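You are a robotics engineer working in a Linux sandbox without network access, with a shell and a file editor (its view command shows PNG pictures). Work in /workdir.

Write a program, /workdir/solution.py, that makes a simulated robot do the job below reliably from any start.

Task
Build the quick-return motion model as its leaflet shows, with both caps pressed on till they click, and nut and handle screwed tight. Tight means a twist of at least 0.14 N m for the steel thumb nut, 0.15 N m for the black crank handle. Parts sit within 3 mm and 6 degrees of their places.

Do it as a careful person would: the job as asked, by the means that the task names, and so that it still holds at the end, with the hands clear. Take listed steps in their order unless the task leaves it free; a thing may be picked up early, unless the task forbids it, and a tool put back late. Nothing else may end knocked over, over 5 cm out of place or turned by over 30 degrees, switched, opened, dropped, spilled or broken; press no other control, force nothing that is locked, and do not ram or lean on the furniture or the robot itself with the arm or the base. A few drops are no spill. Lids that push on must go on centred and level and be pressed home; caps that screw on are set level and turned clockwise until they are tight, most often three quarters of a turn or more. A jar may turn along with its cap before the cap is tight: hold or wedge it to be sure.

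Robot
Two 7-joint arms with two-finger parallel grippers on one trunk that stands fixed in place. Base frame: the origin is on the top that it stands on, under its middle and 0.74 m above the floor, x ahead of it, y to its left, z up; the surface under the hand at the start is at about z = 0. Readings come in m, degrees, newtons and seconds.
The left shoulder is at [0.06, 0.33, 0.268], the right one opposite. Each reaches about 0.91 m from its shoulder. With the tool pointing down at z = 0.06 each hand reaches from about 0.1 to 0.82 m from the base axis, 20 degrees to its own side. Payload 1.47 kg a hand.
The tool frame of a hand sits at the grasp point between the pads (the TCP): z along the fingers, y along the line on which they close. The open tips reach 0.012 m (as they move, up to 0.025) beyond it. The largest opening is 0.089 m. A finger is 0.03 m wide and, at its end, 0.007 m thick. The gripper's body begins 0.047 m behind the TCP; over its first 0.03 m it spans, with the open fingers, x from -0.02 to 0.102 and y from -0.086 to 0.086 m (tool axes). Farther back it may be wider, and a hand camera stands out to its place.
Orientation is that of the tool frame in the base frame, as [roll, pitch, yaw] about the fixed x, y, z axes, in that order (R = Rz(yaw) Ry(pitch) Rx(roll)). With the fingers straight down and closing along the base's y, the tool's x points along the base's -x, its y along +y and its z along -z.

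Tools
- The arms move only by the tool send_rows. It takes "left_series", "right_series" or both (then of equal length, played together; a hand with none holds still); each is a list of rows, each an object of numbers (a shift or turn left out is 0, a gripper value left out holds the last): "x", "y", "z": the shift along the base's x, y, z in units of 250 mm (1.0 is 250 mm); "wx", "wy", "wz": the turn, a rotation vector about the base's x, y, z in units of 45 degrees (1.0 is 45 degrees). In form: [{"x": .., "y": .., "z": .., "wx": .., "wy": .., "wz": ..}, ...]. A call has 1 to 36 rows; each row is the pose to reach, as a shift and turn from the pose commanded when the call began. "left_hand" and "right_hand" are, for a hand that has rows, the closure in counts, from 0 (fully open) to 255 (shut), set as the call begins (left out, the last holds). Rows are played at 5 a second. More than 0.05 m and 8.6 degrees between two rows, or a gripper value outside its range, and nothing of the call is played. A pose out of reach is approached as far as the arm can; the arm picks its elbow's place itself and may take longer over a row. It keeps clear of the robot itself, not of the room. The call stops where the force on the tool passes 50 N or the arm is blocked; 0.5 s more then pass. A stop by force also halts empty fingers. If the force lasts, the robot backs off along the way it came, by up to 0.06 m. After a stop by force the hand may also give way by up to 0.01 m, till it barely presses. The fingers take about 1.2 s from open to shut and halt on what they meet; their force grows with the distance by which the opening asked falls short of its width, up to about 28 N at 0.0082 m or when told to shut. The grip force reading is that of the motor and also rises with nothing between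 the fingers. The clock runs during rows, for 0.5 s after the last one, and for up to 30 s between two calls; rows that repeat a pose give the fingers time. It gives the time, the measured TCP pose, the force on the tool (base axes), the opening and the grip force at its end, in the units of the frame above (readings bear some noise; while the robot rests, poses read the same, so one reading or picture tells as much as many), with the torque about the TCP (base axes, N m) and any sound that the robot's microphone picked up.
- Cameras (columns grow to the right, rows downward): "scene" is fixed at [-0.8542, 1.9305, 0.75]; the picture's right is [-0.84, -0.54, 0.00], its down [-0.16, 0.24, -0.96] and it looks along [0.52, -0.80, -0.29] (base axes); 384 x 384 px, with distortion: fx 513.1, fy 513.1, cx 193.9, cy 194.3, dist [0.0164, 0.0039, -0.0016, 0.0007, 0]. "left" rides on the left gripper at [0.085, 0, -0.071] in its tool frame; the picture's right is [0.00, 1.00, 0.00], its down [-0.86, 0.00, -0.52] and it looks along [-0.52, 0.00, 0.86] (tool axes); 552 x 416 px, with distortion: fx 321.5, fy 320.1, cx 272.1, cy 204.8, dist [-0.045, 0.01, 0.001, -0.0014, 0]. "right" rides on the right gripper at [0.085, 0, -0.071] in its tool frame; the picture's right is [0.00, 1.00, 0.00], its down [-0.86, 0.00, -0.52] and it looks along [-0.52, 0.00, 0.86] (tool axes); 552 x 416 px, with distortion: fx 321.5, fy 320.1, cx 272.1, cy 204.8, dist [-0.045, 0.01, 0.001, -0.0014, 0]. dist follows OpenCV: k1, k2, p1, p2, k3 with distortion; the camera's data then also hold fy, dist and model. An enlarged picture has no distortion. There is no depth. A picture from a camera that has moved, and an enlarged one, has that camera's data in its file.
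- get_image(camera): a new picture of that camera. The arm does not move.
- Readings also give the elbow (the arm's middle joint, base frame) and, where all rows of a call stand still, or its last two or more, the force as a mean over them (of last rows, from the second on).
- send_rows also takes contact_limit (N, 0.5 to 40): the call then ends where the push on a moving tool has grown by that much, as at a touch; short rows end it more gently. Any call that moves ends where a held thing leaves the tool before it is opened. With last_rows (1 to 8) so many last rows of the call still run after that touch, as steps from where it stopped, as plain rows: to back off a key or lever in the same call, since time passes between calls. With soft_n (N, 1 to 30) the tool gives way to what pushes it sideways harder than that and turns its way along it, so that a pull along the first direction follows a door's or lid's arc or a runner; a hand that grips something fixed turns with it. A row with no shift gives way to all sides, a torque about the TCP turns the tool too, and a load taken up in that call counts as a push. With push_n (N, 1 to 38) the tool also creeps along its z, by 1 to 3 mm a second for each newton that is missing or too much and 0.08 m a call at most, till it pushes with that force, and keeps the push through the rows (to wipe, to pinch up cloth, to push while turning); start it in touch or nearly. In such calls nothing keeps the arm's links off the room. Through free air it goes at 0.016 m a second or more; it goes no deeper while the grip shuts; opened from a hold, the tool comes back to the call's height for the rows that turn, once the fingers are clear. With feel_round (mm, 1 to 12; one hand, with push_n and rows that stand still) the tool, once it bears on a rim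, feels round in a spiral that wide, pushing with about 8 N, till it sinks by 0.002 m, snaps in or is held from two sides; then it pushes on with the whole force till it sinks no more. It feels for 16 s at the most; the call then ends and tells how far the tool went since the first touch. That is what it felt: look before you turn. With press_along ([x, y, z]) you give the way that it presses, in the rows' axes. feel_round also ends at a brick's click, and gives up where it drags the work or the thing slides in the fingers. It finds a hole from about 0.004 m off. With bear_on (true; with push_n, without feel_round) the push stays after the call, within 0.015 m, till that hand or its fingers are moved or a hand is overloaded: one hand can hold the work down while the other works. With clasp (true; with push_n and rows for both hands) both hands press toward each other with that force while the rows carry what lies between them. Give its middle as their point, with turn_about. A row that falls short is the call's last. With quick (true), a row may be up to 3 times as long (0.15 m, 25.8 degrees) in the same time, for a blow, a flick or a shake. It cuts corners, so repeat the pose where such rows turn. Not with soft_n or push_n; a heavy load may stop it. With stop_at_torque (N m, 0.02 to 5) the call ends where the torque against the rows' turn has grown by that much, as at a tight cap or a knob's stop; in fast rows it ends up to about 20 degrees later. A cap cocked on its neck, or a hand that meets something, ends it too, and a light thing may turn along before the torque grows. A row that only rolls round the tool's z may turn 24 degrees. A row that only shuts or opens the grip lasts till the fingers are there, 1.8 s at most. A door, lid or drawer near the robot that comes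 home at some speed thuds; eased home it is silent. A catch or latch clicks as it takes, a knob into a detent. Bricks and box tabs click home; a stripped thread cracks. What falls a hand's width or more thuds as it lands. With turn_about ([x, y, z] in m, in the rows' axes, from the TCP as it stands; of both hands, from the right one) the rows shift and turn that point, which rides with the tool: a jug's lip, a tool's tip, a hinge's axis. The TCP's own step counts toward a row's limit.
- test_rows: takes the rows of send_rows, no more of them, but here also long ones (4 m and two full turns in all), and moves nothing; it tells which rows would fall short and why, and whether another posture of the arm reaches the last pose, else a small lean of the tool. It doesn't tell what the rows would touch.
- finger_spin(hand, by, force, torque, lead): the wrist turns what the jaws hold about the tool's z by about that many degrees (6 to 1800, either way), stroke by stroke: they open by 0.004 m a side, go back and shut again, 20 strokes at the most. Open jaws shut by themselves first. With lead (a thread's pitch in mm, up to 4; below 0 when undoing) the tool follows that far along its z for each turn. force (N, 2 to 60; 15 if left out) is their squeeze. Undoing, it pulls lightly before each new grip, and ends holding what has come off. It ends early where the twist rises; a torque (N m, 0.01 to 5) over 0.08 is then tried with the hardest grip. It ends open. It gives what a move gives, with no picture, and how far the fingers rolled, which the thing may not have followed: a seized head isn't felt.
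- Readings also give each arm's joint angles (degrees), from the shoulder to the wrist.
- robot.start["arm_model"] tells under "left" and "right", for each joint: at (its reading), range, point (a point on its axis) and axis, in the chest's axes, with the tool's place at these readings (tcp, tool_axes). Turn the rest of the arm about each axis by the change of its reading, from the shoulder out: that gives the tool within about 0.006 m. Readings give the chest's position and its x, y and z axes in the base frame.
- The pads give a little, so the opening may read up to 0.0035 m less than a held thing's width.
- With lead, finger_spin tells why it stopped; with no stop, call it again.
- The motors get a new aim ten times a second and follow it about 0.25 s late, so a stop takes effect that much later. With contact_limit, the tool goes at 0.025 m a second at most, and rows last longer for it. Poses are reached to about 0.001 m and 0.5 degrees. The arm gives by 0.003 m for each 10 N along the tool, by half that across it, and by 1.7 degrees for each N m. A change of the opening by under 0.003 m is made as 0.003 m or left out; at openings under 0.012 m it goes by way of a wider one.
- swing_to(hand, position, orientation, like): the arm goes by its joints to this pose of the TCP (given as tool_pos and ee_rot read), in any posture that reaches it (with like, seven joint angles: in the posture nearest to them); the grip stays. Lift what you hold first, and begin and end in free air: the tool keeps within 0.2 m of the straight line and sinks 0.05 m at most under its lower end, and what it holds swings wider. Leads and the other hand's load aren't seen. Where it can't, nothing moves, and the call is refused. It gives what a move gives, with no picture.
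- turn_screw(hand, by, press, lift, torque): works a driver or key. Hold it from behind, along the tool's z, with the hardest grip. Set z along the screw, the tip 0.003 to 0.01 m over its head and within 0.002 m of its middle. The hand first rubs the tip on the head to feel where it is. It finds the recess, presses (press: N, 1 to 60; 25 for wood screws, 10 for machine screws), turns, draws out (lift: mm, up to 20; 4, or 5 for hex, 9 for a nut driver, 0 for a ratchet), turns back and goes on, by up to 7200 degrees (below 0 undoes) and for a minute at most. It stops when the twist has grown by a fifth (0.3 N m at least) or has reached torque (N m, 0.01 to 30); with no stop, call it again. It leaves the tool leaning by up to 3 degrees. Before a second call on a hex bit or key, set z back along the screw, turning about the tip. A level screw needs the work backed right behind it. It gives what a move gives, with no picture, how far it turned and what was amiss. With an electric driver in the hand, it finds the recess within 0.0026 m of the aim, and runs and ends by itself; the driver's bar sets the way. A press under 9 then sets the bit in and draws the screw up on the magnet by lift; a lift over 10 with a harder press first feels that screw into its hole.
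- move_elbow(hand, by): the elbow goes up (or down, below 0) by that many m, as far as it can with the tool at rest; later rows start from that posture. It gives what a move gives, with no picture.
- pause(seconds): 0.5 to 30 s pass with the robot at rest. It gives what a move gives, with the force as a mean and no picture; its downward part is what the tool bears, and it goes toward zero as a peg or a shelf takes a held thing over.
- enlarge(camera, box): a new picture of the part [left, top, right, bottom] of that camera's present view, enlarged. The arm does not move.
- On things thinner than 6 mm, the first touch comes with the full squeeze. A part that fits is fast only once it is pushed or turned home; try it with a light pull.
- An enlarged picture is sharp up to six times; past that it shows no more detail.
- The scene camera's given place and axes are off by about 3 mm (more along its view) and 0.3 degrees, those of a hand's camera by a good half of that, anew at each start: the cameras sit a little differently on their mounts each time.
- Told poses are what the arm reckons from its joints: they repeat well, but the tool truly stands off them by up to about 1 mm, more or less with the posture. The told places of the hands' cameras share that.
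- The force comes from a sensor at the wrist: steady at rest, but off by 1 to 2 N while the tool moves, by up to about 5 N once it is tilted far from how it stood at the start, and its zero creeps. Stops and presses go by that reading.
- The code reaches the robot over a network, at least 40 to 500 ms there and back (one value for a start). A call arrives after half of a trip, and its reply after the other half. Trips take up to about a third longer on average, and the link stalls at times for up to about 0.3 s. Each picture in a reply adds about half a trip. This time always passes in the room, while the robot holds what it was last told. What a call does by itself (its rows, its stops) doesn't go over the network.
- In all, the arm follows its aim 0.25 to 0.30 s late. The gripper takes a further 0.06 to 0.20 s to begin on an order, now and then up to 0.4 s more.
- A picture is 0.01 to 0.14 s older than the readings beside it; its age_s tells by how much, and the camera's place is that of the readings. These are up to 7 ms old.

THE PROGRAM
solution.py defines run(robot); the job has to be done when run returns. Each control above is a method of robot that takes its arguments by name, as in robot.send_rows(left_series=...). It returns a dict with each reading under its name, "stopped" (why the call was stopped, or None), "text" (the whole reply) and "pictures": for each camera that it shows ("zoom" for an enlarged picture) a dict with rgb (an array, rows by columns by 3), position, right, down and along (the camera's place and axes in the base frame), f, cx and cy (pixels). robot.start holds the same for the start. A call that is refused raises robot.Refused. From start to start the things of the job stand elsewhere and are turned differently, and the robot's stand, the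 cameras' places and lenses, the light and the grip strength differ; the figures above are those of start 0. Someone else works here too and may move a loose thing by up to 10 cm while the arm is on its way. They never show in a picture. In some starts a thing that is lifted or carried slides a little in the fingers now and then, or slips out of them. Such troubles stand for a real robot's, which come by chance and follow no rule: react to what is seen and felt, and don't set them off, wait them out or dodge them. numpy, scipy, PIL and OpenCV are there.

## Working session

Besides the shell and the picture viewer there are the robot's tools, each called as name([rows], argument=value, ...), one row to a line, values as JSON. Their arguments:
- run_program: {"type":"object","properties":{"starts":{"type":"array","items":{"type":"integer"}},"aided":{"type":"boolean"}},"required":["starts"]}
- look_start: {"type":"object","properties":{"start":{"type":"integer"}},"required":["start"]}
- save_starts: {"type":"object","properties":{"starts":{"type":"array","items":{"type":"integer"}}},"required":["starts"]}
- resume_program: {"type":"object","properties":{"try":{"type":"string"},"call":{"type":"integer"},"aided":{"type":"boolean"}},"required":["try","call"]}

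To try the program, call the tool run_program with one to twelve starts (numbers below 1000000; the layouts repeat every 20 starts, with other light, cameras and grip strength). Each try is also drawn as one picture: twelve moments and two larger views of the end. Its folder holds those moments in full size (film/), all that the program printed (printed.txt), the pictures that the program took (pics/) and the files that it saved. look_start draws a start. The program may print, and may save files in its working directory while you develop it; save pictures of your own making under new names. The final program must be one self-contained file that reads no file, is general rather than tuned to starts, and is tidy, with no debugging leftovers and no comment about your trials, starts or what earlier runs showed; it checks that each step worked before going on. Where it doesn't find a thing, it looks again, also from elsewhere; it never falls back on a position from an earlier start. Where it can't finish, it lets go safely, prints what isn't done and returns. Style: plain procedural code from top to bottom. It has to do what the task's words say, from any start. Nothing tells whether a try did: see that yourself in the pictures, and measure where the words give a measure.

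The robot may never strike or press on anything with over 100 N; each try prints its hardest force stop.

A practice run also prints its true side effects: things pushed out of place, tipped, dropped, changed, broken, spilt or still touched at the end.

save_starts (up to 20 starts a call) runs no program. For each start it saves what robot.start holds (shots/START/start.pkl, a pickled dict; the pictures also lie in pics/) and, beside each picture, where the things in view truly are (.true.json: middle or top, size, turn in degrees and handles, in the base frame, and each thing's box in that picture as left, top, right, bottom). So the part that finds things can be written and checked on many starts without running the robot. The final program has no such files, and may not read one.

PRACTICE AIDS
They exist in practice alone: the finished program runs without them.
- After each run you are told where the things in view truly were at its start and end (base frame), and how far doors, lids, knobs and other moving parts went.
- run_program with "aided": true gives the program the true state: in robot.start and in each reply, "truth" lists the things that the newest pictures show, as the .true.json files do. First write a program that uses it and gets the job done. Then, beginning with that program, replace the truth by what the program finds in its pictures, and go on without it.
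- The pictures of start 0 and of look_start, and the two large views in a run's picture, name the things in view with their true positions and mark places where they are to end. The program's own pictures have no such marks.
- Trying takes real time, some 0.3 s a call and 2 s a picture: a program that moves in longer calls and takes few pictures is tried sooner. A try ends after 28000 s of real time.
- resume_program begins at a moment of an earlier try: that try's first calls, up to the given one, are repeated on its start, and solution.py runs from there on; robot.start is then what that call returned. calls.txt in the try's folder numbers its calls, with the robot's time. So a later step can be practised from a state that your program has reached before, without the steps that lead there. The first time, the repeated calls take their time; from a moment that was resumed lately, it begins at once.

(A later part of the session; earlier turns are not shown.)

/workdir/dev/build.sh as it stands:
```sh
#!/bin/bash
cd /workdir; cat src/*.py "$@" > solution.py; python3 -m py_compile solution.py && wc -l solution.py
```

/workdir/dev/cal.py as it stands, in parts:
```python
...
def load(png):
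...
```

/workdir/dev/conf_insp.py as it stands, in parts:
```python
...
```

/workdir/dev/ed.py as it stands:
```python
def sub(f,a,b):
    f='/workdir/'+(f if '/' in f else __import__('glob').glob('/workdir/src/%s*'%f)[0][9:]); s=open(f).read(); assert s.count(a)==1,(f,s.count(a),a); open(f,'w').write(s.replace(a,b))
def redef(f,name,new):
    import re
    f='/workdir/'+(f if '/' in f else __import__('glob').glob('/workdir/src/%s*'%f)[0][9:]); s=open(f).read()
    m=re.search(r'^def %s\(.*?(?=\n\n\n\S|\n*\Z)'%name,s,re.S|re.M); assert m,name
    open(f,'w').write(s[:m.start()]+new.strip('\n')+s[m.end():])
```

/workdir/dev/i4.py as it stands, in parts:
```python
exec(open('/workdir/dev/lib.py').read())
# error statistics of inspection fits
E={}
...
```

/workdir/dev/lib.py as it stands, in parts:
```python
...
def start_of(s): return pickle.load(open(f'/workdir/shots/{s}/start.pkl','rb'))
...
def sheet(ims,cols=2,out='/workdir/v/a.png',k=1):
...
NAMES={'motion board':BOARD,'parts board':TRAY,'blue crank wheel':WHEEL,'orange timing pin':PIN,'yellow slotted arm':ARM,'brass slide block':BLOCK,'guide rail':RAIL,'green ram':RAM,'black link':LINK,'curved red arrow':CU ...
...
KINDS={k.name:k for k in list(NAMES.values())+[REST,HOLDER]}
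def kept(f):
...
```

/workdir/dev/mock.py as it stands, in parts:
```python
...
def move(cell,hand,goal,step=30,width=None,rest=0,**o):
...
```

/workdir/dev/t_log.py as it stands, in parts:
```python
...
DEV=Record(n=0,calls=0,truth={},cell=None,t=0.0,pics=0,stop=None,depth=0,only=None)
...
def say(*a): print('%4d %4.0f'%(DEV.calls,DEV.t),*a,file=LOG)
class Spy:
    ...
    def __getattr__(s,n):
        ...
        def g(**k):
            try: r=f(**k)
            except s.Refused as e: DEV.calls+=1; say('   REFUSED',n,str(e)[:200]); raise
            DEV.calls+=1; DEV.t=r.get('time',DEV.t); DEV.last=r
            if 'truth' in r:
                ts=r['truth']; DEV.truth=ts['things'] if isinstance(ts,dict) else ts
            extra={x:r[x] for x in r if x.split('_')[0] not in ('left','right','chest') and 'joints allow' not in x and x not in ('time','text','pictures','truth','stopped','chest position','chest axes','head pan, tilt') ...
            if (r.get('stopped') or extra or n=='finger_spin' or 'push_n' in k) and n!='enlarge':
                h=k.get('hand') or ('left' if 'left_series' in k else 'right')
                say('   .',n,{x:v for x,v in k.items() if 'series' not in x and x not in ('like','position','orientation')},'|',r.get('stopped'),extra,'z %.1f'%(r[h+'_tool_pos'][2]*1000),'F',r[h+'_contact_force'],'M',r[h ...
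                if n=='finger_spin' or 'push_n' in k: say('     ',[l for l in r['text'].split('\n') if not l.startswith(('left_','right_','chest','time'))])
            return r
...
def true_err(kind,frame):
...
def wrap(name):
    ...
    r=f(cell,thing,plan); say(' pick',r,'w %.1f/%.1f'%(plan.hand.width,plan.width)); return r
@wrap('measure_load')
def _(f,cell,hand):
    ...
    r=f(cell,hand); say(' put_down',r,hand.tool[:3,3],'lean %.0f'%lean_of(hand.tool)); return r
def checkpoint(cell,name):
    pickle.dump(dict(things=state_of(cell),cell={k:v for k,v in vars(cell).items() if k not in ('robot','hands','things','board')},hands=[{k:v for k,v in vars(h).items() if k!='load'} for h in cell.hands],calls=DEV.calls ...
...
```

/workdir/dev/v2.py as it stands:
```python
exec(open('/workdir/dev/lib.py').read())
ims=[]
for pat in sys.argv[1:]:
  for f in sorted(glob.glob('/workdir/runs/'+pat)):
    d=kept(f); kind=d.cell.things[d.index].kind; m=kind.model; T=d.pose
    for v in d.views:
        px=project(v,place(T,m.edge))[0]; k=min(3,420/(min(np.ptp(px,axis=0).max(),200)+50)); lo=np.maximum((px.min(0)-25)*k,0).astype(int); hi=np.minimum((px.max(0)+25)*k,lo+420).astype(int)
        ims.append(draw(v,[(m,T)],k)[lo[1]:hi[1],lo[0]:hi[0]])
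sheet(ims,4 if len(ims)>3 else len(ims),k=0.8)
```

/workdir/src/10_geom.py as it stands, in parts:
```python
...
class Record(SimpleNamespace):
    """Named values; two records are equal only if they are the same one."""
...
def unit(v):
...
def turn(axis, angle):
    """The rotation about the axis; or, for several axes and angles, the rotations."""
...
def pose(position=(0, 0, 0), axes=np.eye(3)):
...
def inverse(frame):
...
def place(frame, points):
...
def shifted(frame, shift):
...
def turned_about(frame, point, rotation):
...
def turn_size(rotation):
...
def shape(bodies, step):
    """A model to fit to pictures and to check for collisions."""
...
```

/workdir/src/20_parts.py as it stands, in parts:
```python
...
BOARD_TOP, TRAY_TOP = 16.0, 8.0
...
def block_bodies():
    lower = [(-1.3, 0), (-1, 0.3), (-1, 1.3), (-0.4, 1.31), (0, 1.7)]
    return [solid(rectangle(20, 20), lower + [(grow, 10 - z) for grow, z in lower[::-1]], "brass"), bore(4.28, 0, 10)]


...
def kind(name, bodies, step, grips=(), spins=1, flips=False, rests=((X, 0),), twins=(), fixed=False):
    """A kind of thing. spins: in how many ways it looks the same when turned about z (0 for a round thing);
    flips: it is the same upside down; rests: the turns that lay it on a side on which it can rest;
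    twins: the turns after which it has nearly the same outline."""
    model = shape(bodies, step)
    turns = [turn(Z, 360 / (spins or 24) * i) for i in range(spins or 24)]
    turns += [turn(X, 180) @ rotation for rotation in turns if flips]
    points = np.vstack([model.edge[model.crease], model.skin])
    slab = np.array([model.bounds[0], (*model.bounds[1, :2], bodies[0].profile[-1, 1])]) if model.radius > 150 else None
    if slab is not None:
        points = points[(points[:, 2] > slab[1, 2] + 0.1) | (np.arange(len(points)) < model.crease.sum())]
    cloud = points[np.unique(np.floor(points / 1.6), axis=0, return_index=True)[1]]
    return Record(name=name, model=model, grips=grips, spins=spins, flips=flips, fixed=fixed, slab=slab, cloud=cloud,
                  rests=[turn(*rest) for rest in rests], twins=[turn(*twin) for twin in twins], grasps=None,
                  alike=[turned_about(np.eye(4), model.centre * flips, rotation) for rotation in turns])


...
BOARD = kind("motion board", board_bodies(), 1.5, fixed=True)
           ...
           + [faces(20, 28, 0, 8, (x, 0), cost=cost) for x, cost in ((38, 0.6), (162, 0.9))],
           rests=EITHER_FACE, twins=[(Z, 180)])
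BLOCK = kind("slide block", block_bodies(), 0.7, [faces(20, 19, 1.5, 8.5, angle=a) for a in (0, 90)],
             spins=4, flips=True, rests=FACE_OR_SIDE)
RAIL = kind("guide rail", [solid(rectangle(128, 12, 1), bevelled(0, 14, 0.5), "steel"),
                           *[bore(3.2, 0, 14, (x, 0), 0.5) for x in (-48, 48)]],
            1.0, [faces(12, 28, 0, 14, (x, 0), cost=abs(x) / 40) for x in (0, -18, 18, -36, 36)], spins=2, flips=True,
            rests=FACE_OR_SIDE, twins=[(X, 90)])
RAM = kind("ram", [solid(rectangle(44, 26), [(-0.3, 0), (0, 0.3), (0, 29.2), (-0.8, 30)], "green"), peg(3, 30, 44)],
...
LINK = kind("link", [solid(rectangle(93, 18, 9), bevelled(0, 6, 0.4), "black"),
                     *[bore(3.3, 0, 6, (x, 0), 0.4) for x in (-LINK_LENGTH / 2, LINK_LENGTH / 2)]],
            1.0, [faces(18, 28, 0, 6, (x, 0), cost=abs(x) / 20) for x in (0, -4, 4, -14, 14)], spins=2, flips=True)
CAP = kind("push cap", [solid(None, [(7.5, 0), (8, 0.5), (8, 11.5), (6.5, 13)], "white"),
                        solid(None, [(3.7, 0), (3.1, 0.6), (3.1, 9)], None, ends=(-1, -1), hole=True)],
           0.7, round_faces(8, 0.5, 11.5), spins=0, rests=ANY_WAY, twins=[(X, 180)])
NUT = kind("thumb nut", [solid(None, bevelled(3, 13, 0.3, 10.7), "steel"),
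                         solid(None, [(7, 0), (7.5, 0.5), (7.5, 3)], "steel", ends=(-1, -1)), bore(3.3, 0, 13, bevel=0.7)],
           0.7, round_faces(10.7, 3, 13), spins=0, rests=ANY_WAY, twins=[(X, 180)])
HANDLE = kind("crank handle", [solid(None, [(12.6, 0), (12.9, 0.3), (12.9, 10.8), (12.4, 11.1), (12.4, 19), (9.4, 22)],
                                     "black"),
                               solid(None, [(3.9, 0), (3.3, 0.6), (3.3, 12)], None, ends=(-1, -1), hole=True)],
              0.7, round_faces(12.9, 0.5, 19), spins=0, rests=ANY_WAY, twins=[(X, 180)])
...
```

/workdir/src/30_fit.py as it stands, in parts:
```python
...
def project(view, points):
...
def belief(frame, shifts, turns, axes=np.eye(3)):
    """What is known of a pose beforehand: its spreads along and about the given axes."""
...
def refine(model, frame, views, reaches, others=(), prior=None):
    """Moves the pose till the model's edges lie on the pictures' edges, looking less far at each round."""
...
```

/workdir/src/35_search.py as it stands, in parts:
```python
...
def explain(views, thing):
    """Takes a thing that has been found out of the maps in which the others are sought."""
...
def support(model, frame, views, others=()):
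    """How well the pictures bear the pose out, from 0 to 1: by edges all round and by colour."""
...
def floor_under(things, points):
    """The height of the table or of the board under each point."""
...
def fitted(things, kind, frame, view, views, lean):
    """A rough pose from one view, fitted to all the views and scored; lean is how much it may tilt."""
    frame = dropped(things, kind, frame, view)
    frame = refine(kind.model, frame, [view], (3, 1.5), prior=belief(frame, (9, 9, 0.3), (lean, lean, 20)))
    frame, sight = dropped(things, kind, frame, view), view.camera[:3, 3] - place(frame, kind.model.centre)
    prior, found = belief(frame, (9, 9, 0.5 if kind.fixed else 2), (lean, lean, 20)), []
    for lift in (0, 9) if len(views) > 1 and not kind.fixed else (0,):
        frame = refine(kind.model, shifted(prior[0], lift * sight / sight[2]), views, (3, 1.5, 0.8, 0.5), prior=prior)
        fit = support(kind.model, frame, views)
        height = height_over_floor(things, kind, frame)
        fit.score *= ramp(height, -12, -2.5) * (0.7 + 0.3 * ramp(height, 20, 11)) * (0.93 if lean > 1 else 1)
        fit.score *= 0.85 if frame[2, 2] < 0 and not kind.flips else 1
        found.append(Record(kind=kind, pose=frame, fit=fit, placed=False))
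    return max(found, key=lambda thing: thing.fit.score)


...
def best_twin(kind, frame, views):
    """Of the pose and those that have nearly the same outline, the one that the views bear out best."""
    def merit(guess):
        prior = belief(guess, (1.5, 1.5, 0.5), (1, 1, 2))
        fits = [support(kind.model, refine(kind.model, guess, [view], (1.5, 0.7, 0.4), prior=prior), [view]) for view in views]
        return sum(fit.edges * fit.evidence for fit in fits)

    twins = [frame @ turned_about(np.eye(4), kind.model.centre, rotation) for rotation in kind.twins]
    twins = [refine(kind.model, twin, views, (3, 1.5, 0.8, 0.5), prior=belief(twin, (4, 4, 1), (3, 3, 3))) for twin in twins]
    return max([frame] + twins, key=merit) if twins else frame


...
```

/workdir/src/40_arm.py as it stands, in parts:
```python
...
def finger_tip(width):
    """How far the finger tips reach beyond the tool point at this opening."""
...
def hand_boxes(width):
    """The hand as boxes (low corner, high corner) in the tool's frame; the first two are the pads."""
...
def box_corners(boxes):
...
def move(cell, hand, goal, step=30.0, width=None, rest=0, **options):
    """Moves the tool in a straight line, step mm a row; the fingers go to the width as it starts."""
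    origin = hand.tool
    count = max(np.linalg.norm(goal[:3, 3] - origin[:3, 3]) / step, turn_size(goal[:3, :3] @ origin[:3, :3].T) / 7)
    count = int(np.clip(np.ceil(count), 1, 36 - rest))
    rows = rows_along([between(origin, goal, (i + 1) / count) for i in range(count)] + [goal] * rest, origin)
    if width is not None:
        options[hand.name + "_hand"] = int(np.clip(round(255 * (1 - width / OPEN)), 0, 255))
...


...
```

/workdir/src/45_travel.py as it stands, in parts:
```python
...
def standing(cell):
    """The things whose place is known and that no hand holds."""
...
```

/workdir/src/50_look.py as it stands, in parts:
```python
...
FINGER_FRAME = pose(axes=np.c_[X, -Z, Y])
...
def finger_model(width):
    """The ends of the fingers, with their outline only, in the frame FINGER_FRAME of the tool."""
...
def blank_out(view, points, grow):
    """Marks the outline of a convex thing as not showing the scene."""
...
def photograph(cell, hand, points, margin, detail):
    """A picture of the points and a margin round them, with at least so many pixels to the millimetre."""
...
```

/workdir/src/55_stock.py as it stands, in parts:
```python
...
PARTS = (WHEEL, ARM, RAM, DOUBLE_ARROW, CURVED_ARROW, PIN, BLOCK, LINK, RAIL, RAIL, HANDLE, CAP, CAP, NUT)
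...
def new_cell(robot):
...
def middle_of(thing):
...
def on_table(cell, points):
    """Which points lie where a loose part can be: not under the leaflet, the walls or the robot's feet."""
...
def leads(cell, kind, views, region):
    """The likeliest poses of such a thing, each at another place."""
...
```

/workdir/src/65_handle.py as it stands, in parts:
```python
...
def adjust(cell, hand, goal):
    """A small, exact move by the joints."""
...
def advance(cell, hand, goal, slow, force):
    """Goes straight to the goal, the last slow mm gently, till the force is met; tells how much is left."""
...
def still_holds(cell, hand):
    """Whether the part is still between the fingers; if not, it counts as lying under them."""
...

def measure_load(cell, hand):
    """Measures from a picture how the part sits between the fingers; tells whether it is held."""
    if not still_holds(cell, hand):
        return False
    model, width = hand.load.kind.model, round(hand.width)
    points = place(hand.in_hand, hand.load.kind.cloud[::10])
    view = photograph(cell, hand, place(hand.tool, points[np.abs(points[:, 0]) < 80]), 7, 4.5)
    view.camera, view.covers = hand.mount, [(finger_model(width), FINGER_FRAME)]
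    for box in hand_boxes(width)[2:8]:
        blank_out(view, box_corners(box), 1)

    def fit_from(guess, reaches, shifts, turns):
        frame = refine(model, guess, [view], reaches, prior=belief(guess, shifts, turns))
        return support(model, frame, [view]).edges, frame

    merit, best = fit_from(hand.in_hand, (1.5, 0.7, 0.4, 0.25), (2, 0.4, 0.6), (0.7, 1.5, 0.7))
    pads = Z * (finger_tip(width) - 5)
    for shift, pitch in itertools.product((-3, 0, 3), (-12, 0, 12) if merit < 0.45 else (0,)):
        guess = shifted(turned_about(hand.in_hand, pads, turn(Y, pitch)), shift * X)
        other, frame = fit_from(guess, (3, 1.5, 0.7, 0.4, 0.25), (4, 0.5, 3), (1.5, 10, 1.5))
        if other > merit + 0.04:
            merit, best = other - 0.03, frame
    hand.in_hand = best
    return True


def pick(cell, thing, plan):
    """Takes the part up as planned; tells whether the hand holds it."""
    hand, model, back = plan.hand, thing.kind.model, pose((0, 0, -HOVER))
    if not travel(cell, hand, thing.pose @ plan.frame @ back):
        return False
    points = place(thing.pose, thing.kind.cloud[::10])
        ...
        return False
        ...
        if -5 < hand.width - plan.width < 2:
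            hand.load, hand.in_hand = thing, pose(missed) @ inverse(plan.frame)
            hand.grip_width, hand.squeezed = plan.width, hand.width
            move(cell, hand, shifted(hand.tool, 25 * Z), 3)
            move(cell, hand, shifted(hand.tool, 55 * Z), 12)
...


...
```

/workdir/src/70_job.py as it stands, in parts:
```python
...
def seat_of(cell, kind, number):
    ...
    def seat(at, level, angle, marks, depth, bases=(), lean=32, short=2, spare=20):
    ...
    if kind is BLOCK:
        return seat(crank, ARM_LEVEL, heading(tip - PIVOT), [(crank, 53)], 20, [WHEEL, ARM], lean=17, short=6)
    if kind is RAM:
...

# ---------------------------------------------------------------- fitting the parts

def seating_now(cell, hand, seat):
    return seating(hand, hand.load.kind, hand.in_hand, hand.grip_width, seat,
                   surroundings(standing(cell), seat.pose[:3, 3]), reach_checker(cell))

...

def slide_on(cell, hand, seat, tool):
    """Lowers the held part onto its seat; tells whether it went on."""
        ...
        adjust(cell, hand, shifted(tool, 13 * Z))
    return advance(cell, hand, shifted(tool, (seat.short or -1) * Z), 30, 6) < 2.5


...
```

```bash
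cd /workdir; python3 - <<'E'
import sys; sys.path.insert(0,'/workdir/dev')
from ed import *
sub('20','twins: the turns after which it has nearly the same outline.','twins: the turns, with shifts along x, after which it has nearly the same outline.')
sub('20','twins=[turn(*twin) for twin in twins], grasps=None,','grasps=None,\n                  twins=[shifted(turned_about(np.eye(4), model.centre, turn(axis, angle)), x * X) for axis, angle, x in twins],')
sub('20','twins=[(Z, 180)])','twins=[(Z, 180, 0), (Z, 180, 4.6), (Z, 180, -4.6), (Z, 0, 4.6), (Z, 0, -4.6)])')
sub('20','twins=[(X, 90)])','twins=[(X, 90, 0)])')
s=open('/workdir/src/20_parts.py').read().replace('twins=[(X, 180)]','twins=[(X, 180, 0)]')
s=s.replace('''    lower = [(-1.3, 0), (-1, 0.3), (-1, 1.3), (-0.4, 1.31), (0, 1.7)]''','''    lower = [(-1.1, 0), (-0.85, 0.25), (-0.85, 1.15), (-0.5, 1.16), (0, 1.65)]''')
open('/workdir/src/20_parts.py','w').write(s)
sub('35','''    twins = [frame @ turned_about(np.eye(4), kind.model.centre, rotation) for rotation in kind.twins]
    twins = [refine(kind.model, twin, views, (3, 1.5, 0.8, 0.5), prior=belief(twin, (4, 4, 1), (3, 3, 3))) for twin in twins]
''','''    twins = [refine(kind.model, frame @ twin, views, (3, 1.5, 0.8, 0.5), prior=belief(frame @ twin, (4, 4, 1), (2, 2, 3)))
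             for twin in kind.twins]
''')
sub('35','''    prior, found = belief(frame, (9, 9, 0.5 if kind.fixed else 2), (lean, lean, 20)), []
    for lift in (0, 9) if len(views) > 1 and not kind.fixed else (0,):
        frame = refine(kind.model, shifted(prior[0], lift * sight / sight[2]), views, (3, 1.5, 0.8, 0.5), prior=prior)
''','''    lifts, found = (0, 9) if len(views) > 1 and not kind.fixed else (0,), []
    for guess in [shifted(frame, lift * sight / sight[2]) for lift in lifts]:
        prior = belief(guess, (9, 9, 0.5 if kind.fixed else 2.5), (lean, lean, 20))
        frame = refine(kind.model, guess, views, (3, 1.5, 0.8, 0.5), prior=prior)
''')
redef('65','measure_load','''
def measure_load(cell, hand):
    """Measures from a picture how the part sits between the fingers; tells whether it is held.

    One picture tells little about distance, so a part that isn't where it was gripped is taken to have slid down.
    """
    if not still_holds(cell, hand):
        return False
    model, width = hand.load.kind.model, round(hand.width)
    points = place(hand.in_hand, hand.load.kind.cloud[::10])
    view = photograph(cell, hand, place(hand.tool, points[np.abs(points[:, 0]) < 80]), 8, 4.5)
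    view.camera, view.covers = hand.mount, [(finger_model(width), FINGER_FRAME)]
    for box in hand_boxes(width)[2:8]:
        blank_out(view, box_corners(box), 1)
    down = unit(-hand.tool[2, :3] * (1, 0, 1))

    def fit_from(guess, reaches, shifts, turns):
        prior = belief(hand.gripped, shifts, turns, np.c_[np.cross(Y, down), Y, down])
        frame = refine(model, guess, [view], reaches, prior=prior)
        return support(model, frame, [view]).edges, frame

    merit, best = fit_from(hand.in_hand, (1.2, 0.6, 0.35, 0.25), (0.6, 0.2, 1.2), (0.7, 1.5, 0.7))
    pads = Z * (finger_tip(width) - 5)
    for drop, pitch in itertools.product((0, 2.5, 5, 9), (-12, 0, 12) if merit < 0.45 else (0,)):
        guess = shifted(turned_about(hand.gripped, pads, turn(Y, pitch)), drop * down)
        other, frame = fit_from(guess, (2.5, 1.2, 0.6, 0.35, 0.25), (0.5 + model.radius / 30, 0.3, 5), (1.5, 8, 1.5))
        if other > merit + 0.05:
            merit, best = other - 0.04, frame
    hand.in_hand = best
    return True
''')
sub('65','''            hand.load, hand.in_hand = thing, pose(missed) @ inverse(plan.frame)
''','''            hand.load, hand.in_hand = thing, pose(missed) @ inverse(plan.frame)
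            hand.gripped = hand.in_hand
''')
sub('70','''    return advance(cell, hand, shifted(tool, (seat.short or -1) * Z), 30, 6) < 2.5
''','''    goal = shifted(tool, (seat.short or -1) * Z)
    left = advance(cell, hand, goal, 30, 6)
    for _ in range(2):
        if left > 2.5:
            move(cell, hand, hand.tool, push_n=10, feel_round=3, press_along=[0, 0, -1])
            left = hand.tool[2, 3] - goal[2, 3]
    return left < 2.5
''')
E
python3 dev/i4.py 0 1 | grep -E "link|block|rail"; cat > dev/conf.py <<'E'
DEV.resume='/workdir/runs/019_start15/c0132.pkl'
E
dev/build.sh dev/t_log.py; ls runs/019_start15/c0*
```

```text
slide block    14 mean [ 0.26  0.05  0.12 -0.12  0.62] rms [0.49 0.47 0.33 0.28] max [0.95 0.99 0.51 0.79]
link           13 mean [0.29 0.27 0.04 0.02 0.66] rms [0.55 0.5  0.79 0.03] max [1.27 0.97 1.44 0.05]
guide rail     26 mean [ 0.1   0.14 -0.17  0.33  0.58] rms [0.54 0.46 0.67 1.39] max [1.28 0.85 2.2  6.99]
2113 solution.py
runs/019_start15/c0036.pkl
runs/019_start15/c0067.pkl
runs/019_start15/c0094.pkl
runs/019_start15/c0132.pkl
```

resume_program(try="019_start15", call=132, aided=true)

```text
start 15: the program ran to its end; ended at 294 s after 136 calls; force stops 0; side effects: none; picture: runs/020_start15/film.png
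truly, at the start (base frame, m): motion board middle [0.279, -0.1, 0.028], turned -90.0 degrees; blue crank wheel middle [0.247, 0.252, 0.027], turned 112.0 degrees; orange timing pin middle [0.489, 0.318, 0.026], turned -77.0 degrees; yellow slotted arm middle [0.4, 0.393, 0.02], turned -3.0 degrees; brass slide block middle [0.461, 0.248, 0.013], turned -139.0 degrees; guide rail middle [0.239, -0.396, 0.015], turned 79.0 degrees; guide rail middle [0.396, -0.364, 0.015], turned 4.0 degrees; green ram middle [0.342, -0.36, 0.03], turned 82.0 degrees; black link middle [0.265, -0.486, 0.021], turned 1.0 degrees; curved red arrow middle [0.355, -0.544, 0.012], turned -160.0 degrees; double red arrow middle [0.477, -0.437, 0.014], turned 62.0 degrees; white push cap middle [0.459, 0.173, 0.015], turned -93.0 degrees; steel thumb nut middle [0.337, 0.274, 0.015], turned -15.0 degrees; black crank handle middle [0.405, 0.176, 0.019], turned 168.0 degrees; motion model leaflet middle [0.626, -0.09, 0.133], turned -90.0 degrees; parts board middle [0.349, 0.273, 0.014], turned -93.0 degrees
truly, at the end (base frame, m): motion board middle [0.279, -0.1, 0.028], turned -90.0 degrees; blue crank wheel middle [0.311, -0.07, 0.038], turned -91.0 degrees; orange timing pin middle [0.278, -0.07, 0.026], turned -106.0 degrees; yellow slotted arm middle [0.332, -0.071, 0.048], turned -78.0 degrees; brass slide block middle [0.332, -0.071, 0.047], turned -169.0 degrees; guide rail middle [0.239, -0.396, 0.015], turned 79.0 degrees; guide rail middle [0.396, -0.364, 0.015], turned 4.0 degrees; green ram middle [0.342, -0.36, 0.03], turned 82.0 degrees; black link middle [0.265, -0.486, 0.021], turned 1.0 degrees; curved red arrow middle [0.355, -0.544, 0.012], turned -160.0 degrees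; double red arrow middle [0.477, -0.437, 0.014], turned 62.0 degrees; white push cap middle [0.461, 0.175, 0.015], turned -93.0 degrees; white push cap middle [0.337, 0.339, 0.015], turned -116.0 degrees; steel thumb nut middle [0.338, 0.276, 0.015], turned -14.0 degrees; black crank handle middle [0.407, 0.178, 0.019], turned 169.0 degrees; motion model leaflet middle [0.626, -0.09, 0.133], turned -90.0 degrees
Not done: the slide block
```

```bash
cd /workdir; cut -c1-200 runs/020_start15/log.txt | head -40; python3 dev/show.py 020_start15 '015*seated' '016*insp'
```

```text
 132    0 STEP slide block 0
 136  188  inspect slide block True [461.7 249.4  13.3] s0.68 err [-0.3 -0.6  0.3] tilt 0/0 cpu 0.8
 136  188  plan left cost 2.72 open +18 pitch 0 lean 0 yaw -49 at [0.  0.  3.5] cpu 1.4
 142  200   advance left 0.6 F [-0.1 -0.1  0.3] off [0.61, -0.59]
 146  206   load e0.82 d [0.23, 0.03, 2.46] [ 0.1 -2.2 -0. ] err [-0.3  0.5  0. ] tilt 2/3 cpu 0.2
 146  206  pick True w 20.0/20.0
 150  211   seat True board e0.74 d[0.2 0.  0.3] wheel e0.69 d[ 0.2 -0.   0.2] d arm e0.68 d[-0.1  0.1  0.2] cpu 0.1
 152  213   load e0.82 d [-0.05, -0.03, 0.07] [-0.1 -0.2  0. ] err [-1.2  1.4 -1.2] tilt 1/1 cpu 0.2
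 154  219   advance left 2.2 F [0.6 0.5 4.1] off [0.59, 0.04]
 158  224  seated False e0.19 d [0.6 0.1 5.1] truth vs seat err [ 0.2  1.1 -5.3] tilt 0/12
 163  231  inspect slide block False [332.8 -69.8  46.8] s0.04 err [ 0.8  1.2 -0.2] tilt 0/12 cpu 0.3
 268  292 FAILED slide block
 268  292 END real 122 cpu 14 rss 710
2 (936, 1300, 3)
```

View /workdir/v/a.png

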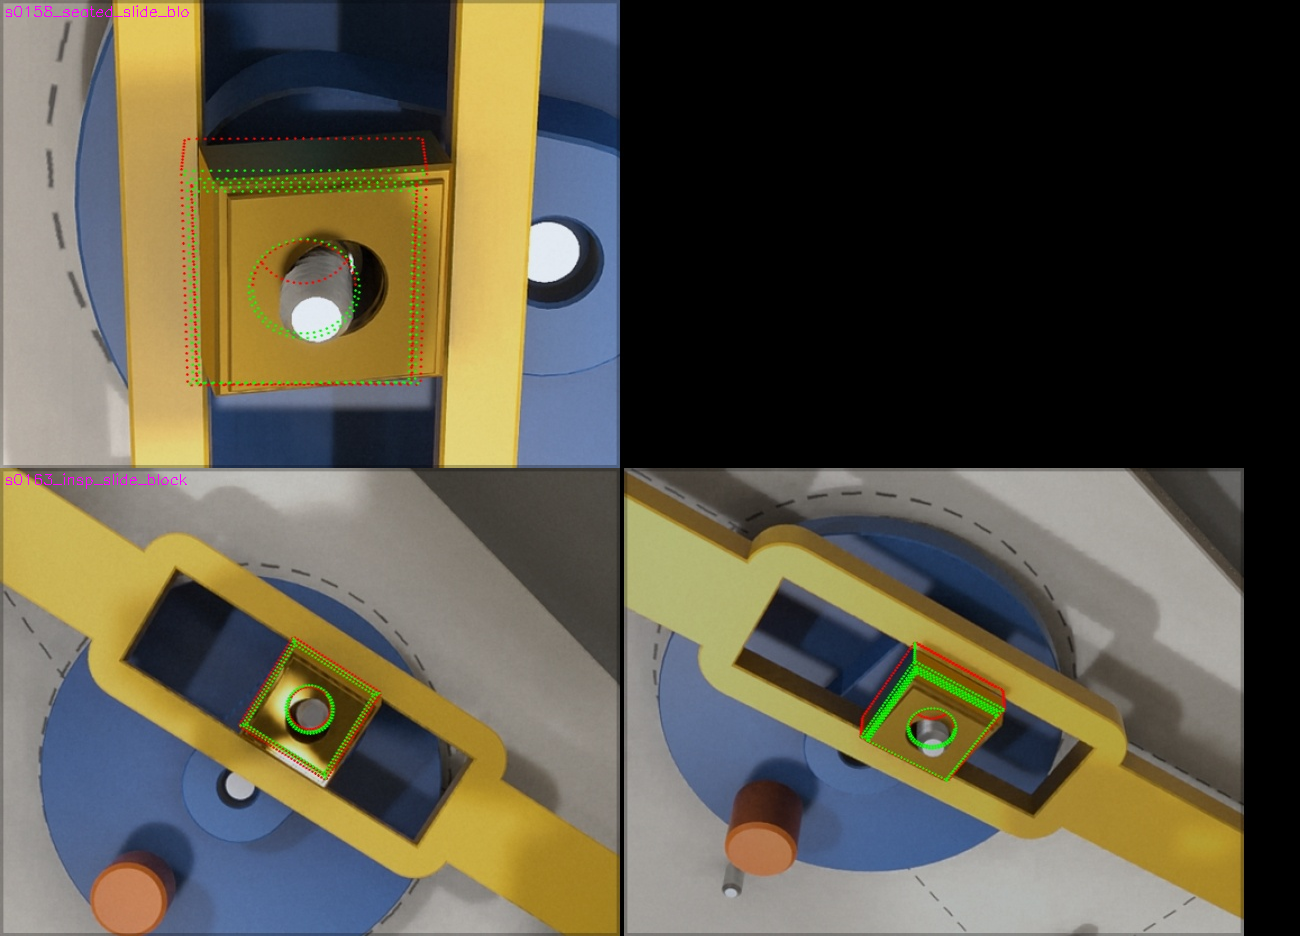

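```bash
cd /workdir; python3 - <<'E'
import sys; sys.path.insert(0,'/workdir/dev')
from ed import *
sub('40','turn_size(goal[:3, :3] @ origin[:3, :3].T) / 7)','turn_size(goal[:3, :3] @ origin[:3, :3].T) / min(step, 7))')
redef('70','slide_on','''
def wiggle(cell, hand, angle):
    """Turns the held part a little about its axis and back, pressing it lightly down."""
    axes, middle = hand.tool[:3, :3], place(hand.tool @ hand.in_hand, (0, 0, 0))
    move(cell, hand, turned_about(hand.tool, middle, turn(Z, angle)), 1, push_n=3, press_along=DOWN, stop_at_torque=0.08)
    move(cell, hand, turned_about(hand.tool, middle, axes @ hand.tool[:3, :3].T), 1, rest=8, push_n=4, press_along=DOWN)


def slide_on(cell, hand, seat, tool):
    """Lowers the held part onto its seat, feeling for it if it catches; tells whether it went on."""
    def height():
        return hand.tool[2, 3] - tool[2, 3] - seat.short

    if np.linalg.norm(seat.entry) > 0.4:
        if advance(cell, hand, shifted(tool, seat.entry + 13 * Z), 20, 6) > 2:
            return False
        adjust(cell, hand, shifted(tool, 13 * Z))
    advance(cell, hand, shifted(tool, (seat.short - 2) * Z), 30, 5)
    for _ in range(2):
        if height() > 3:
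            move(cell, hand, hand.tool, push_n=10, feel_round=3, press_along=DOWN)
    for angle in (8, -8) if hand.load.kind is BLOCK else ():
        if -0.5 < height() < 4:
            wiggle(cell, hand, angle)
    return height() < 2.5
''')
sub('70','lean=17, short=6)','lean=17, short=4)')
sub('70','''# ---------------------------------------------------------------- fitting the parts
''','''# ---------------------------------------------------------------- fitting the parts

DOWN = [0, 0, -1]

''')
sub('dev/t_log.py',"""def checkpoint(""","""@wrap('slide_on')
def _(f,cell,hand,seat,tool):
    r=f(cell,hand,seat,tool); say('  slide_on',r,'short',seat.short,'height %.1f'%(hand.tool[2,3]-tool[2,3]-seat.short),'goal z %.1f'%tool[2,3],true_err(hand.load.kind,seat.pose)); return r
def checkpoint(""")
sub('dev/t_log.py',"'w %.1f'%(r[h+'_gripper_width']*1000))","'w %.1f'%(r[h+'_gripper_width']*1000),'yaw',r[h+'_ee_rot'][2])")
sub('dev/t_log.py',"'|',r.get('stopped'),extra,","'|',(r.get('stopped') or '')[:110],{x:str(v)[:200] for x,v in extra.items() if not x.startswith('stopped')},")
E
dev/build.sh dev/t_log.py
```

```text
2130 solution.py
```

resume_program(try="019_start15", call=132, aided=true)

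```text
start 15: the program ran to its end; ended at 238 s after 35 calls; force stops 0; side effects: none; picture: runs/021_start15/film.png
truly, at the start (base frame, m): motion board middle [0.279, -0.1, 0.028], turned -90.0 degrees; blue crank wheel middle [0.247, 0.252, 0.027], turned 112.0 degrees; orange timing pin middle [0.489, 0.318, 0.026], turned -77.0 degrees; yellow slotted arm middle [0.4, 0.393, 0.02], turned -3.0 degrees; brass slide block middle [0.461, 0.248, 0.013], turned -139.0 degrees; guide rail middle [0.239, -0.396, 0.015], turned 79.0 degrees; guide rail middle [0.396, -0.364, 0.015], turned 4.0 degrees; green ram middle [0.342, -0.36, 0.03], turned 82.0 degrees; black link middle [0.265, -0.486, 0.021], turned 1.0 degrees; curved red arrow middle [0.355, -0.544, 0.012], turned -160.0 degrees; double red arrow middle [0.477, -0.437, 0.014], turned 62.0 degrees; white push cap middle [0.459, 0.173, 0.015], turned -93.0 degrees; steel thumb nut middle [0.337, 0.274, 0.015], turned -15.0 degrees; black crank handle middle [0.405, 0.176, 0.019], turned 168.0 degrees; motion model leaflet middle [0.626, -0.09, 0.133], turned -90.0 degrees; parts board middle [0.349, 0.273, 0.014], turned -93.0 degrees
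truly, at the end (base frame, m): motion board middle [0.279, -0.1, 0.028], turned -90.0 degrees; blue crank wheel middle [0.311, -0.07, 0.038], turned -92.0 degrees; orange timing pin middle [0.278, -0.07, 0.026], turned -103.0 degrees; yellow slotted arm middle [0.333, -0.07, 0.048], turned -78.0 degrees; guide rail middle [0.239, -0.396, 0.015], turned 79.0 degrees; guide rail middle [0.396, -0.364, 0.015], turned 4.0 degrees; green ram middle [0.342, -0.36, 0.03], turned 82.0 degrees; black link middle [0.265, -0.486, 0.021], turned 1.0 degrees; curved red arrow middle [0.355, -0.544, 0.012], turned -160.0 degrees; double red arrow middle [0.477, -0.437, 0.014], turned 62.0 degrees; steel thumb nut middle [0.338, 0.276, 0.015], turned -14.0 degrees; black crank handle middle [0.407, 0.178, 0.019], turned 169.0 degrees; parts board middle [0.349, -0.407, 0.009], turned -89.0 degrees; motion model leaflet middle [0.626, -0.09, 0.133], turned -90.0 degrees; parts board middle [0.35, 0.274, 0.014], turned -92.0 degrees
Not done: the guide rail
```

```bash
cd /workdir; cut -c1-330 runs/021_start15/log.txt | head -40
```

```text
 132    0 STEP slide block 0
 136  188  inspect slide block True [461.5 249.4  13.2] s0.68 err [-0.5 -0.6  0.2] tilt 0/0 cpu 0.7
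 136  188  plan left cost 4.04 open +18 pitch 15 lean 15 yaw -49 at [0.  9.3 4.9] cpu 3.5
 142  201   advance left 0.8 F [ 0.  -0.1  0.4] off [0.44, 0.21]
 146  207   load e0.76 d [-0.02, 0.03, 0.2] [ 0.1 -0.  -0. ] err [-0.8 -0.6 -0.6] tilt 1/1 cpu 0.2
 146  207  pick True w 20.0/20.0
 150  212   seat True board e0.80 d[ 0.1 -0.7  0.1] wheel e0.68 d[-0.3 -0.6 -0.2] d arm e0.60 d[-0.2 -0.8 -0. ] cpu 0.2
 152  214   load e0.80 d [0.01, -0.0, -0.01] [-0. -0.  0.] err [0.2 0.5 0.3] tilt 0/1 cpu 0.2
 154  220    . send_rows {'contact_limit': 5} | stopped in row 20 (left hand): the force on the tool changed by as much as was asked; the commanded pose now l {} z 77.2 F [0.1, -0.4, 1.0] M [0.07, -0.03, -0.01] w 20.0 yaw 11.6
 154  220   advance left 9.3 F [ 0.1 -0.4  1. ] off [0.74, -0.59]
 155  223    . send_rows {'push_n': 10, 'feel_round': 3, 'press_along': [0, 0, -1]} | stopped in row 1 (left hand): it sank and bears again, or is held from two sides; the commanded pose is now th {'the left tool went since the first touch': '[0.0003, 0.0, -0.0048]'} z 72.3 F [-0.1, 0.1, 1.7] M [0.05, -0.04, 0.0] w 20.0 yaw 11.7
 155  223       ["left joints allow a turn about the tool's z of: [280.0, -130.0]", 'the left tool went since the first touch: [0.0003, 0.0, -0.0048]', 'head pan, tilt: [-7.6, 68.8]', 'stopped in row 1 (left hand): it sank and bears again, or is held from two sides; the commanded pose is now the measured one']
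 156  225    . send_rows {'push_n': 3, 'press_along': [0, 0, -1], 'stop_at_torque': 0.08} | stopped in row 6 (left hand): the torque grew by the amount asked; the commanded pose is now the measured one {} z 71.1 F [-0.4, -0.2, 0.0] M [0.04, -0.02, 0.0] w 20.0 yaw 15.4
 156  225       ["left joints allow a turn about the tool's z of: [280.0, -130.0]", 'head pan, tilt: [-7.6, 68.8]', 'stopped in row 6 (left hand): the torque grew by the amount asked; the commanded pose is now the measured one']
 157  228    . send_rows {'push_n': 4, 'press_along': [0, 0, -1]} |  {} z 68.6 F [-1.4, 0.8, 2.9] M [0.09, 0.04, 0.0] w 20.0 yaw 11.5
 157  228       ["left joints allow a turn about the tool's z of: [280.0, -130.0]", 'head pan, tilt: [-7.6, 68.8]']
 157  228   slide_on True short 3 height -1.3 goal z 66.9 err [-1.3  1.5 -2.5] tilt 0/4
 161  233  seated True e0.78 d [ 0.1 -0.5  0. ] truth vs seat err [-1.3  0.5 -0.5] tilt 0/0
 161  233 STEP guide rail 0
 167  238  inspect guide rail True [ 396.  -363.9   14.5] s0.59 err [-0.   0.1 -0.5] tilt 0/0 cpu 1.9
 167  238  plan None cpu 4.3
 167  238 FAILED guide rail
 167  238 END real 76 cpu 12 rss 231
```

```bash
cd /workdir; python3 - <<'E'
exec(open('/workdir/dev/lib.py').read())
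d=kept('runs/021_start15/k0167_insp*')
for t in d.cell.things: print(t.kind.name,None if t.pose is None else middle_of(t),t.placed)
E
```

```text
crank wheel [309.66 -70.23  37.2 ] True
slotted arm [331.21 -71.04  47.81] True
ram [ 342.71 -360.2    30.26] False
double arrow [ 478.08 -437.56   13.6 ] False
curved arrow [ 355.8  -544.43   11.3 ] False
timing pin [277.26 -70.02  25.12] True
slide block [331.83 -71.02  41.46] True
link [ 265.88 -486.2    20.8 ] False
guide rail [ 397.   -364.08   13.83] False
guide rail [ 398.24 -383.04   13.99] False
crank handle [404.33 177.83  20.47] False
push cap [458.04 173.31  15.2 ] False
push cap [336.33 337.9   15.37] False
thumb nut [337.65 275.45  15.77] False
motion board [ 277.83 -100.14   27.61] False
parts board [ 349.33 -407.12    3.47] False
wooden rest [ 288.74 -486.25   12.2 ] False
wooden rest [ 242.75 -487.09   12.1 ] False
parts board [349.01 273.41   3.55] False
pin holder [343.32 181.61  17.31] False
wooden rest [426.14 357.41  11.94] False
wooden rest [276.29 364.03  12.71] False
```

```bash
cd /workdir; cat > dev/s1.py <<'E'
exec(open('/workdir/dev/lib.py').read())
def load_survey(s):
    d=kept(glob.glob('/workdir/runs/01[89]_start%d/k*_survey.pkl'%s)[0]); run=glob.glob('/workdir/runs/01[89]_start%d'%s)[0]
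    c=pickle.load(open(sorted(glob.glob(run+'/c0*.pkl')+glob.glob(run+'/final.pkl'))[0],'rb'))
    cell=new_cell(Record(start=start_of(0))); vars(cell).update(c['cell'])
    fixed=[Record(kind=KINDS[n],pose=p,placed=False) for n,p,q in c['things'] if KINDS[n].fixed]
    cell.board=[t for t in fixed if t.kind is BOARD][0]; cell.things=cell.things[:14]+fixed
    for t in fixed: explain(d.views,t)
    return cell,d.views,json.load(open('/workdir/data/truth%d.json'%s))
def nearest(ts,p):
    t=min([t for t in ts if t['name'] in NAMES and not NAMES[t['name']].fixed],key=lambda t:np.linalg.norm(np.array(t['centre'])*1000-p)); return t,np.linalg.norm(np.array(t['centre'])*1000-p)
if __name__=='__main__':
  for s in map(int,sys.argv[1:]):
    cell,views,ts=load_survey(s); print('==',s,len(views))
    def region(points):
        return (on_table(cell, points) & (points[:, 0] > 120) & (points[:, 0] < 590) & (np.abs(points[:, 1] - cell.middle) < 600) & (floor_under(standing(cell), points) < BOARD_TOP))
    for kind in dict.fromkeys(PARTS):
        L=leads(cell,kind,views,region)
        if kind in (LINK,RAIL,HANDLE,CAP,NUT):
            out=[]
            for l in L[:5]:
                t,e=nearest(ts,middle_of(l)); ok=NAMES[t['name']] is kind and e<8
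                out.append('%s s%.2f ev%.0f'%('OK' if ok else (t['name'].split()[-1] if e<30 else '-'),l.fit.score,l.fit.evidence))
            print('  %-12s'%kind.name,' | '.join(out))
        else:
            th=[t for t in cell.things if t.kind is kind][0]; th.pose=L[0].pose; explain(views,th)
E
(python3 dev/s1.py 6 7 8 9 10 11 12 > v/o1.txt &  python3 dev/s1.py 13 14 15 16 17 18 19 > v/o2.txt; wait); cat v/o1.txt v/o2.txt
```

```text
== 6 5
  link         OK s0.51 ev97 | - s0.24 ev31 | rail s0.18 ev99 | - s0.14 ev-1 | rail s0.14 ev64
  guide rail   OK s0.57 ev487 | OK s0.56 ev473 | rail s0.32 ev187 | - s0.24 ev13 | - s0.23 ev25
  crank handle OK s0.57 ev84 | - s0.21 ev-13 | nut s0.18 ev-17
  push cap     OK s0.67 ev75 | nut s0.37 ev1
  thumb nut    OK s0.58 ev68 | - s0.39 ev14 | handle s0.36 ev-0 | - s0.32 ev13 | - s0.23 ev-13
== 7 5
  link         OK s0.59 ev162 | - s0.16 ev-45 | - s0.16 ev-44 | rail s0.15 ev4 | - s0.13 ev-93
  guide rail   OK s0.56 ev464 | OK s0.50 ev287 | - s0.22 ev-52 | - s0.20 ev-10 | - s0.18 ev-38
  crank handle OK s0.59 ev72 | nut s0.15 ev-37 | link s0.12 ev-49
  push cap     OK s0.60 ev22 | cap s0.54 ev26 | - s0.25 ev9 | nut s0.22 ev-11 | - s0.21 ev24
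  thumb nut    OK s0.69 ev78 | - s0.27 ev-3 | - s0.27 ev-12 | - s0.26 ev2 | - s0.24 ev-17
== 8 8
  link         OK s0.48 ev126 | - s0.18 ev-60 | rail s0.14 ev-97
  guide rail   OK s0.56 ev524 | OK s0.56 ev650 | rail s0.29 ev361 | rail s0.20 ev181 | - s0.18 ev-50
  crank handle OK s0.46 ev75 | nut s0.12 ev-61
  push cap     nut s0.32 ev-2 | OK s0.27 ev-17 | - s0.25 ev29 | - s0.23 ev23 | - s0.20 ev3
  thumb nut    OK s0.54 ev80 | - s0.27 ev-5 | - s0.20 ev-14 | - s0.20 ev-33 | - s0.18 ev-51
== 9 5
  link         link s0.45 ev78 | - s0.19 ev44 | - s0.19 ev1 | rail s0.17 ev110 | - s0.17 ev-16
  guide rail   OK s0.65 ev472 | OK s0.54 ev193 | - s0.29 ev32 | - s0.26 ev124 | - s0.24 ev140
  crank handle OK s0.57 ev71 | - s0.28 ev3 | nut s0.18 ev-31
  push cap     OK s0.56 ev47 | nut s0.34 ev2 | OK s0.33 ev-2 | - s0.31 ev14
  thumb nut    OK s0.60 ev66 | - s0.33 ev4 | - s0.32 ev2 | - s0.24 ev-12 | nut s0.23 ev-15
== 10 5
  link         OK s0.51 ev100 | link s0.32 ev44 | - s0.18 ev-36
  guide rail   OK s0.58 ev435 | OK s0.52 ev395 | - s0.21 ev144 | - s0.21 ev-127 | - s0.20 ev-63
  crank handle OK s0.49 ev69 | nut s0.13 ev-67
  push cap     OK s0.61 ev62 | - s0.27 ev7 | - s0.27 ev11 | rail s0.22 ev-1 | - s0.18 ev0
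  thumb nut    OK s0.50 ev61 | - s0.30 ev-4 | - s0.28 ev-2 | - s0.22 ev-10 | - s0.21 ev-9
== 11 5
  link         rail s0.30 ev133 | rail s0.22 ev43 | link s0.21 ev21 | rail s0.18 ev15 | - s0.18 ev-36
  guide rail   OK s0.61 ev451 | OK s0.56 ev293 | rail s0.27 ev37 | - s0.24 ev65 | rail s0.17 ev23
  crank handle OK s0.52 ev34 | nut s0.23 ev-15 | handle s0.17 ev-20 | - s0.14 ev-14
  push cap     OK s0.63 ev67 | - s0.32 ev19 | nut s0.30 ev-8 | - s0.25 ev12 | - s0.20 ev9
  thumb nut    OK s0.65 ev38 | - s0.39 ev12 | - s0.36 ev10 | - s0.30 ev12 | - s0.22 ev-14
== 12 5
  link         rail s0.37 ev102 | rail s0.35 ev74 | - s0.17 ev-35 | - s0.17 ev-34 | link s0.15 ev13
  guide rail   OK s0.57 ev273 | OK s0.56 ev363 | - s0.29 ev196 | - s0.22 ev-33 | - s0.21 ev-30
  crank handle OK s0.64 ev95 | nut s0.22 ev-7 | handle s0.21 ev-28 | - s0.15 ev-25
  push cap     OK s0.61 ev23 | - s0.41 ev6 | nut s0.32 ev-1 | OK s0.30 ev-10
  thumb nut    OK s0.67 ev56 | - s0.50 ev23 | handle s0.29 ev-14 | - s0.28 ev7 | handle s0.24 ev-22
== 13 5
  link         OK s0.52 ev123 | rail s0.21 ev35 | - s0.18 ev-28 | - s0.15 ev-8 | link s0.14 ev-52
  guide rail   OK s0.58 ev412 | OK s0.55 ev498 | rail s0.27 ev191 | rail s0.25 ev156 | - s0.19 ev-62
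  crank handle OK s0.66 ev112
  push cap     OK s0.67 ev36 | OK s0.62 ev60 | - s0.31 ev18 | - s0.20 ev6
  thumb nut    - s0.40 ev14 | - s0.26 ev-11 | handle s0.25 ev-16 | - s0.22 ev-5 | rail s0.22 ev-3
== 14 5
  link         OK s0.44 ev78 | rail s0.21 ev-35 | - s0.18 ev-8 | - s0.17 ev-35 | - s0.16 ev-35
  guide rail   OK s0.60 ev534 | OK s0.41 ev226 | - s0.29 ev150 | - s0.24 ev31 | - s0.23 ev-1
  crank handle OK s0.46 ev36
  push cap     OK s0.65 ev45 | OK s0.63 ev69 | - s0.29 ev-2
  thumb nut    - s0.28 ev-7 | cap s0.21 ev4 | - s0.21 ev-17 | cap s0.20 ev-21 | - s0.18 ev-19
== 15 5
  link         OK s0.54 ev135 | - s0.19 ev-39 | rail s0.18 ev9 | - s0.18 ev50 | - s0.18 ev111
  guide rail   OK s0.63 ev518 | OK s0.59 ev438 | rail s0.32 ev250 | rail s0.27 ev172 | rail s0.26 ev136
  crank handle OK s0.53 ev74 | nut s0.23 ev-14 | - s0.19 ev-20 | rail s0.18 ev-24
  push cap     OK s0.49 ev40 | - s0.35 ev23 | - s0.34 ev33 | OK s0.32 ev-4 | - s0.30 ev23
  thumb nut    OK s0.55 ev58 | - s0.44 ev28 | - s0.37 ev12 | - s0.36 ev24 | - s0.28 ev-2
== 16 5
  link         OK s0.50 ev172 | - s0.14 ev-73 | - s0.12 ev-72 | - s0.12 ev-72
  guide rail   OK s0.61 ev464 | OK s0.61 ev355 | rail s0.24 ev177 | rail s0.22 ev8 | - s0.13 ev-102
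  crank handle OK s0.58 ev45 | - s0.35 ev25 | nut s0.21 ev-13 | - s0.19 ev-18
  push cap     OK s0.65 ev71 | OK s0.55 ev73 | nut s0.40 ev8
  thumb nut    OK s0.62 ev49 | - s0.46 ev14 | - s0.28 ev-16 | - s0.23 ev-16 | - s0.20 ev-16
== 17 5
  link         - s0.19 ev24 | rail s0.18 ev125 | - s0.17 ev-40 | - s0.17 ev-38 | - s0.15 ev-46
  guide rail   OK s0.61 ev401 | OK s0.61 ev361 | - s0.23 ev38 | - s0.21 ev20
  crank handle OK s0.51 ev43 | - s0.22 ev-12 | nut s0.18 ev-41 | - s0.16 ev-8 | - s0.14 ev-10
  push cap     OK s0.51 ev37 | OK s0.49 ev36 | nut s0.32 ev1 | - s0.25 ev10
  thumb nut    OK s0.59 ev66 | - s0.39 ev14 | - s0.29 ev-1 | - s0.24 ev-2 | rail s0.18 ev-16
== 18 5
  link         OK s0.51 ev197 | - s0.21 ev57 | rail s0.21 ev26 | - s0.17 ev-12 | - s0.17 ev0
  guide rail   OK s0.51 ev186 | OK s0.42 ev172 | rail s0.25 ev16 | - s0.19 ev-21 | - s0.15 ev-104
  crank handle OK s0.61 ev60 | nut s0.14 ev-45
  push cap     OK s0.61 ev27 | nut s0.32 ev-7 | OK s0.27 ev-14
  thumb nut    OK s0.59 ev66 | - s0.40 ev16 | handle s0.37 ev6 | - s0.32 ev10 | - s0.28 ev2
== 19 5
  link         OK s0.54 ev109 | - s0.20 ev1 | - s0.19 ev-30 | - s0.17 ev-29 | - s0.17 ev-30
  guide rail   OK s0.57 ev319 | OK s0.48 ev185 | rail s0.31 ev55 | - s0.24 ev115 | rail s0.23 ev105
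  crank handle OK s0.65 ev108 | - s0.36 ev-1 | - s0.35 ev-1
  push cap     OK s0.64 ev66 | OK s0.61 ev57 | - s0.29 ev11 | nut s0.28 ev-11
  thumb nut    OK s0.59 ev107 | handle s0.37 ev3 | - s0.30 ev-0 | - s0.26 ev-6 | rail s0.25 ev-4
```

```bash
cd /workdir; cat > dev/s2.py <<'E'
__name__='x'; exec(open('/workdir/dev/s1.py').read())
ims=[]
for a in sys.argv[1:]:
    s,name=a.split(':'); cell,views,ts=load_survey(int(s))
    for t in ts:
        if name in t['name']:
            c=np.array(t['centre'])*1000; row=[]; R=max(t['size'])*500+22
            for v in views:
                p,dep=project(v,c); r=int(R*v.focal/dep)
                if (p>0).all() and (p<v.free.shape[::-1]).all():
                    im=np.clip(v.rgb[:,:,::-1].astype(np.float32)*(0.6+0.4*v.free[...,None]),0,255).astype(np.uint8); im=cv2.getRectSubPix(im,(2*r,2*r),(float(p[0]),float(p[1]))); im=cv2.resize(im,(160,160),interpolation=cv2.INTER_CUBIC)
                    cv2.putText(im,'%s %d,%d'%(s,c[0],c[1]),(2,12),0,0.4,(0,0,255),1); row.append(im)
            ims+=(row+[np.zeros((160,160,3),np.uint8)]*2)[:2]
sheet(ims,8)
E
python3 dev/s2.py 6:cap 8:cap 9:cap 10:cap 11:cap 12:cap 15:cap 18:cap 13:nut 14:nut 11:link 12:link 17:link 9:link
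```

```text
(no output)
```

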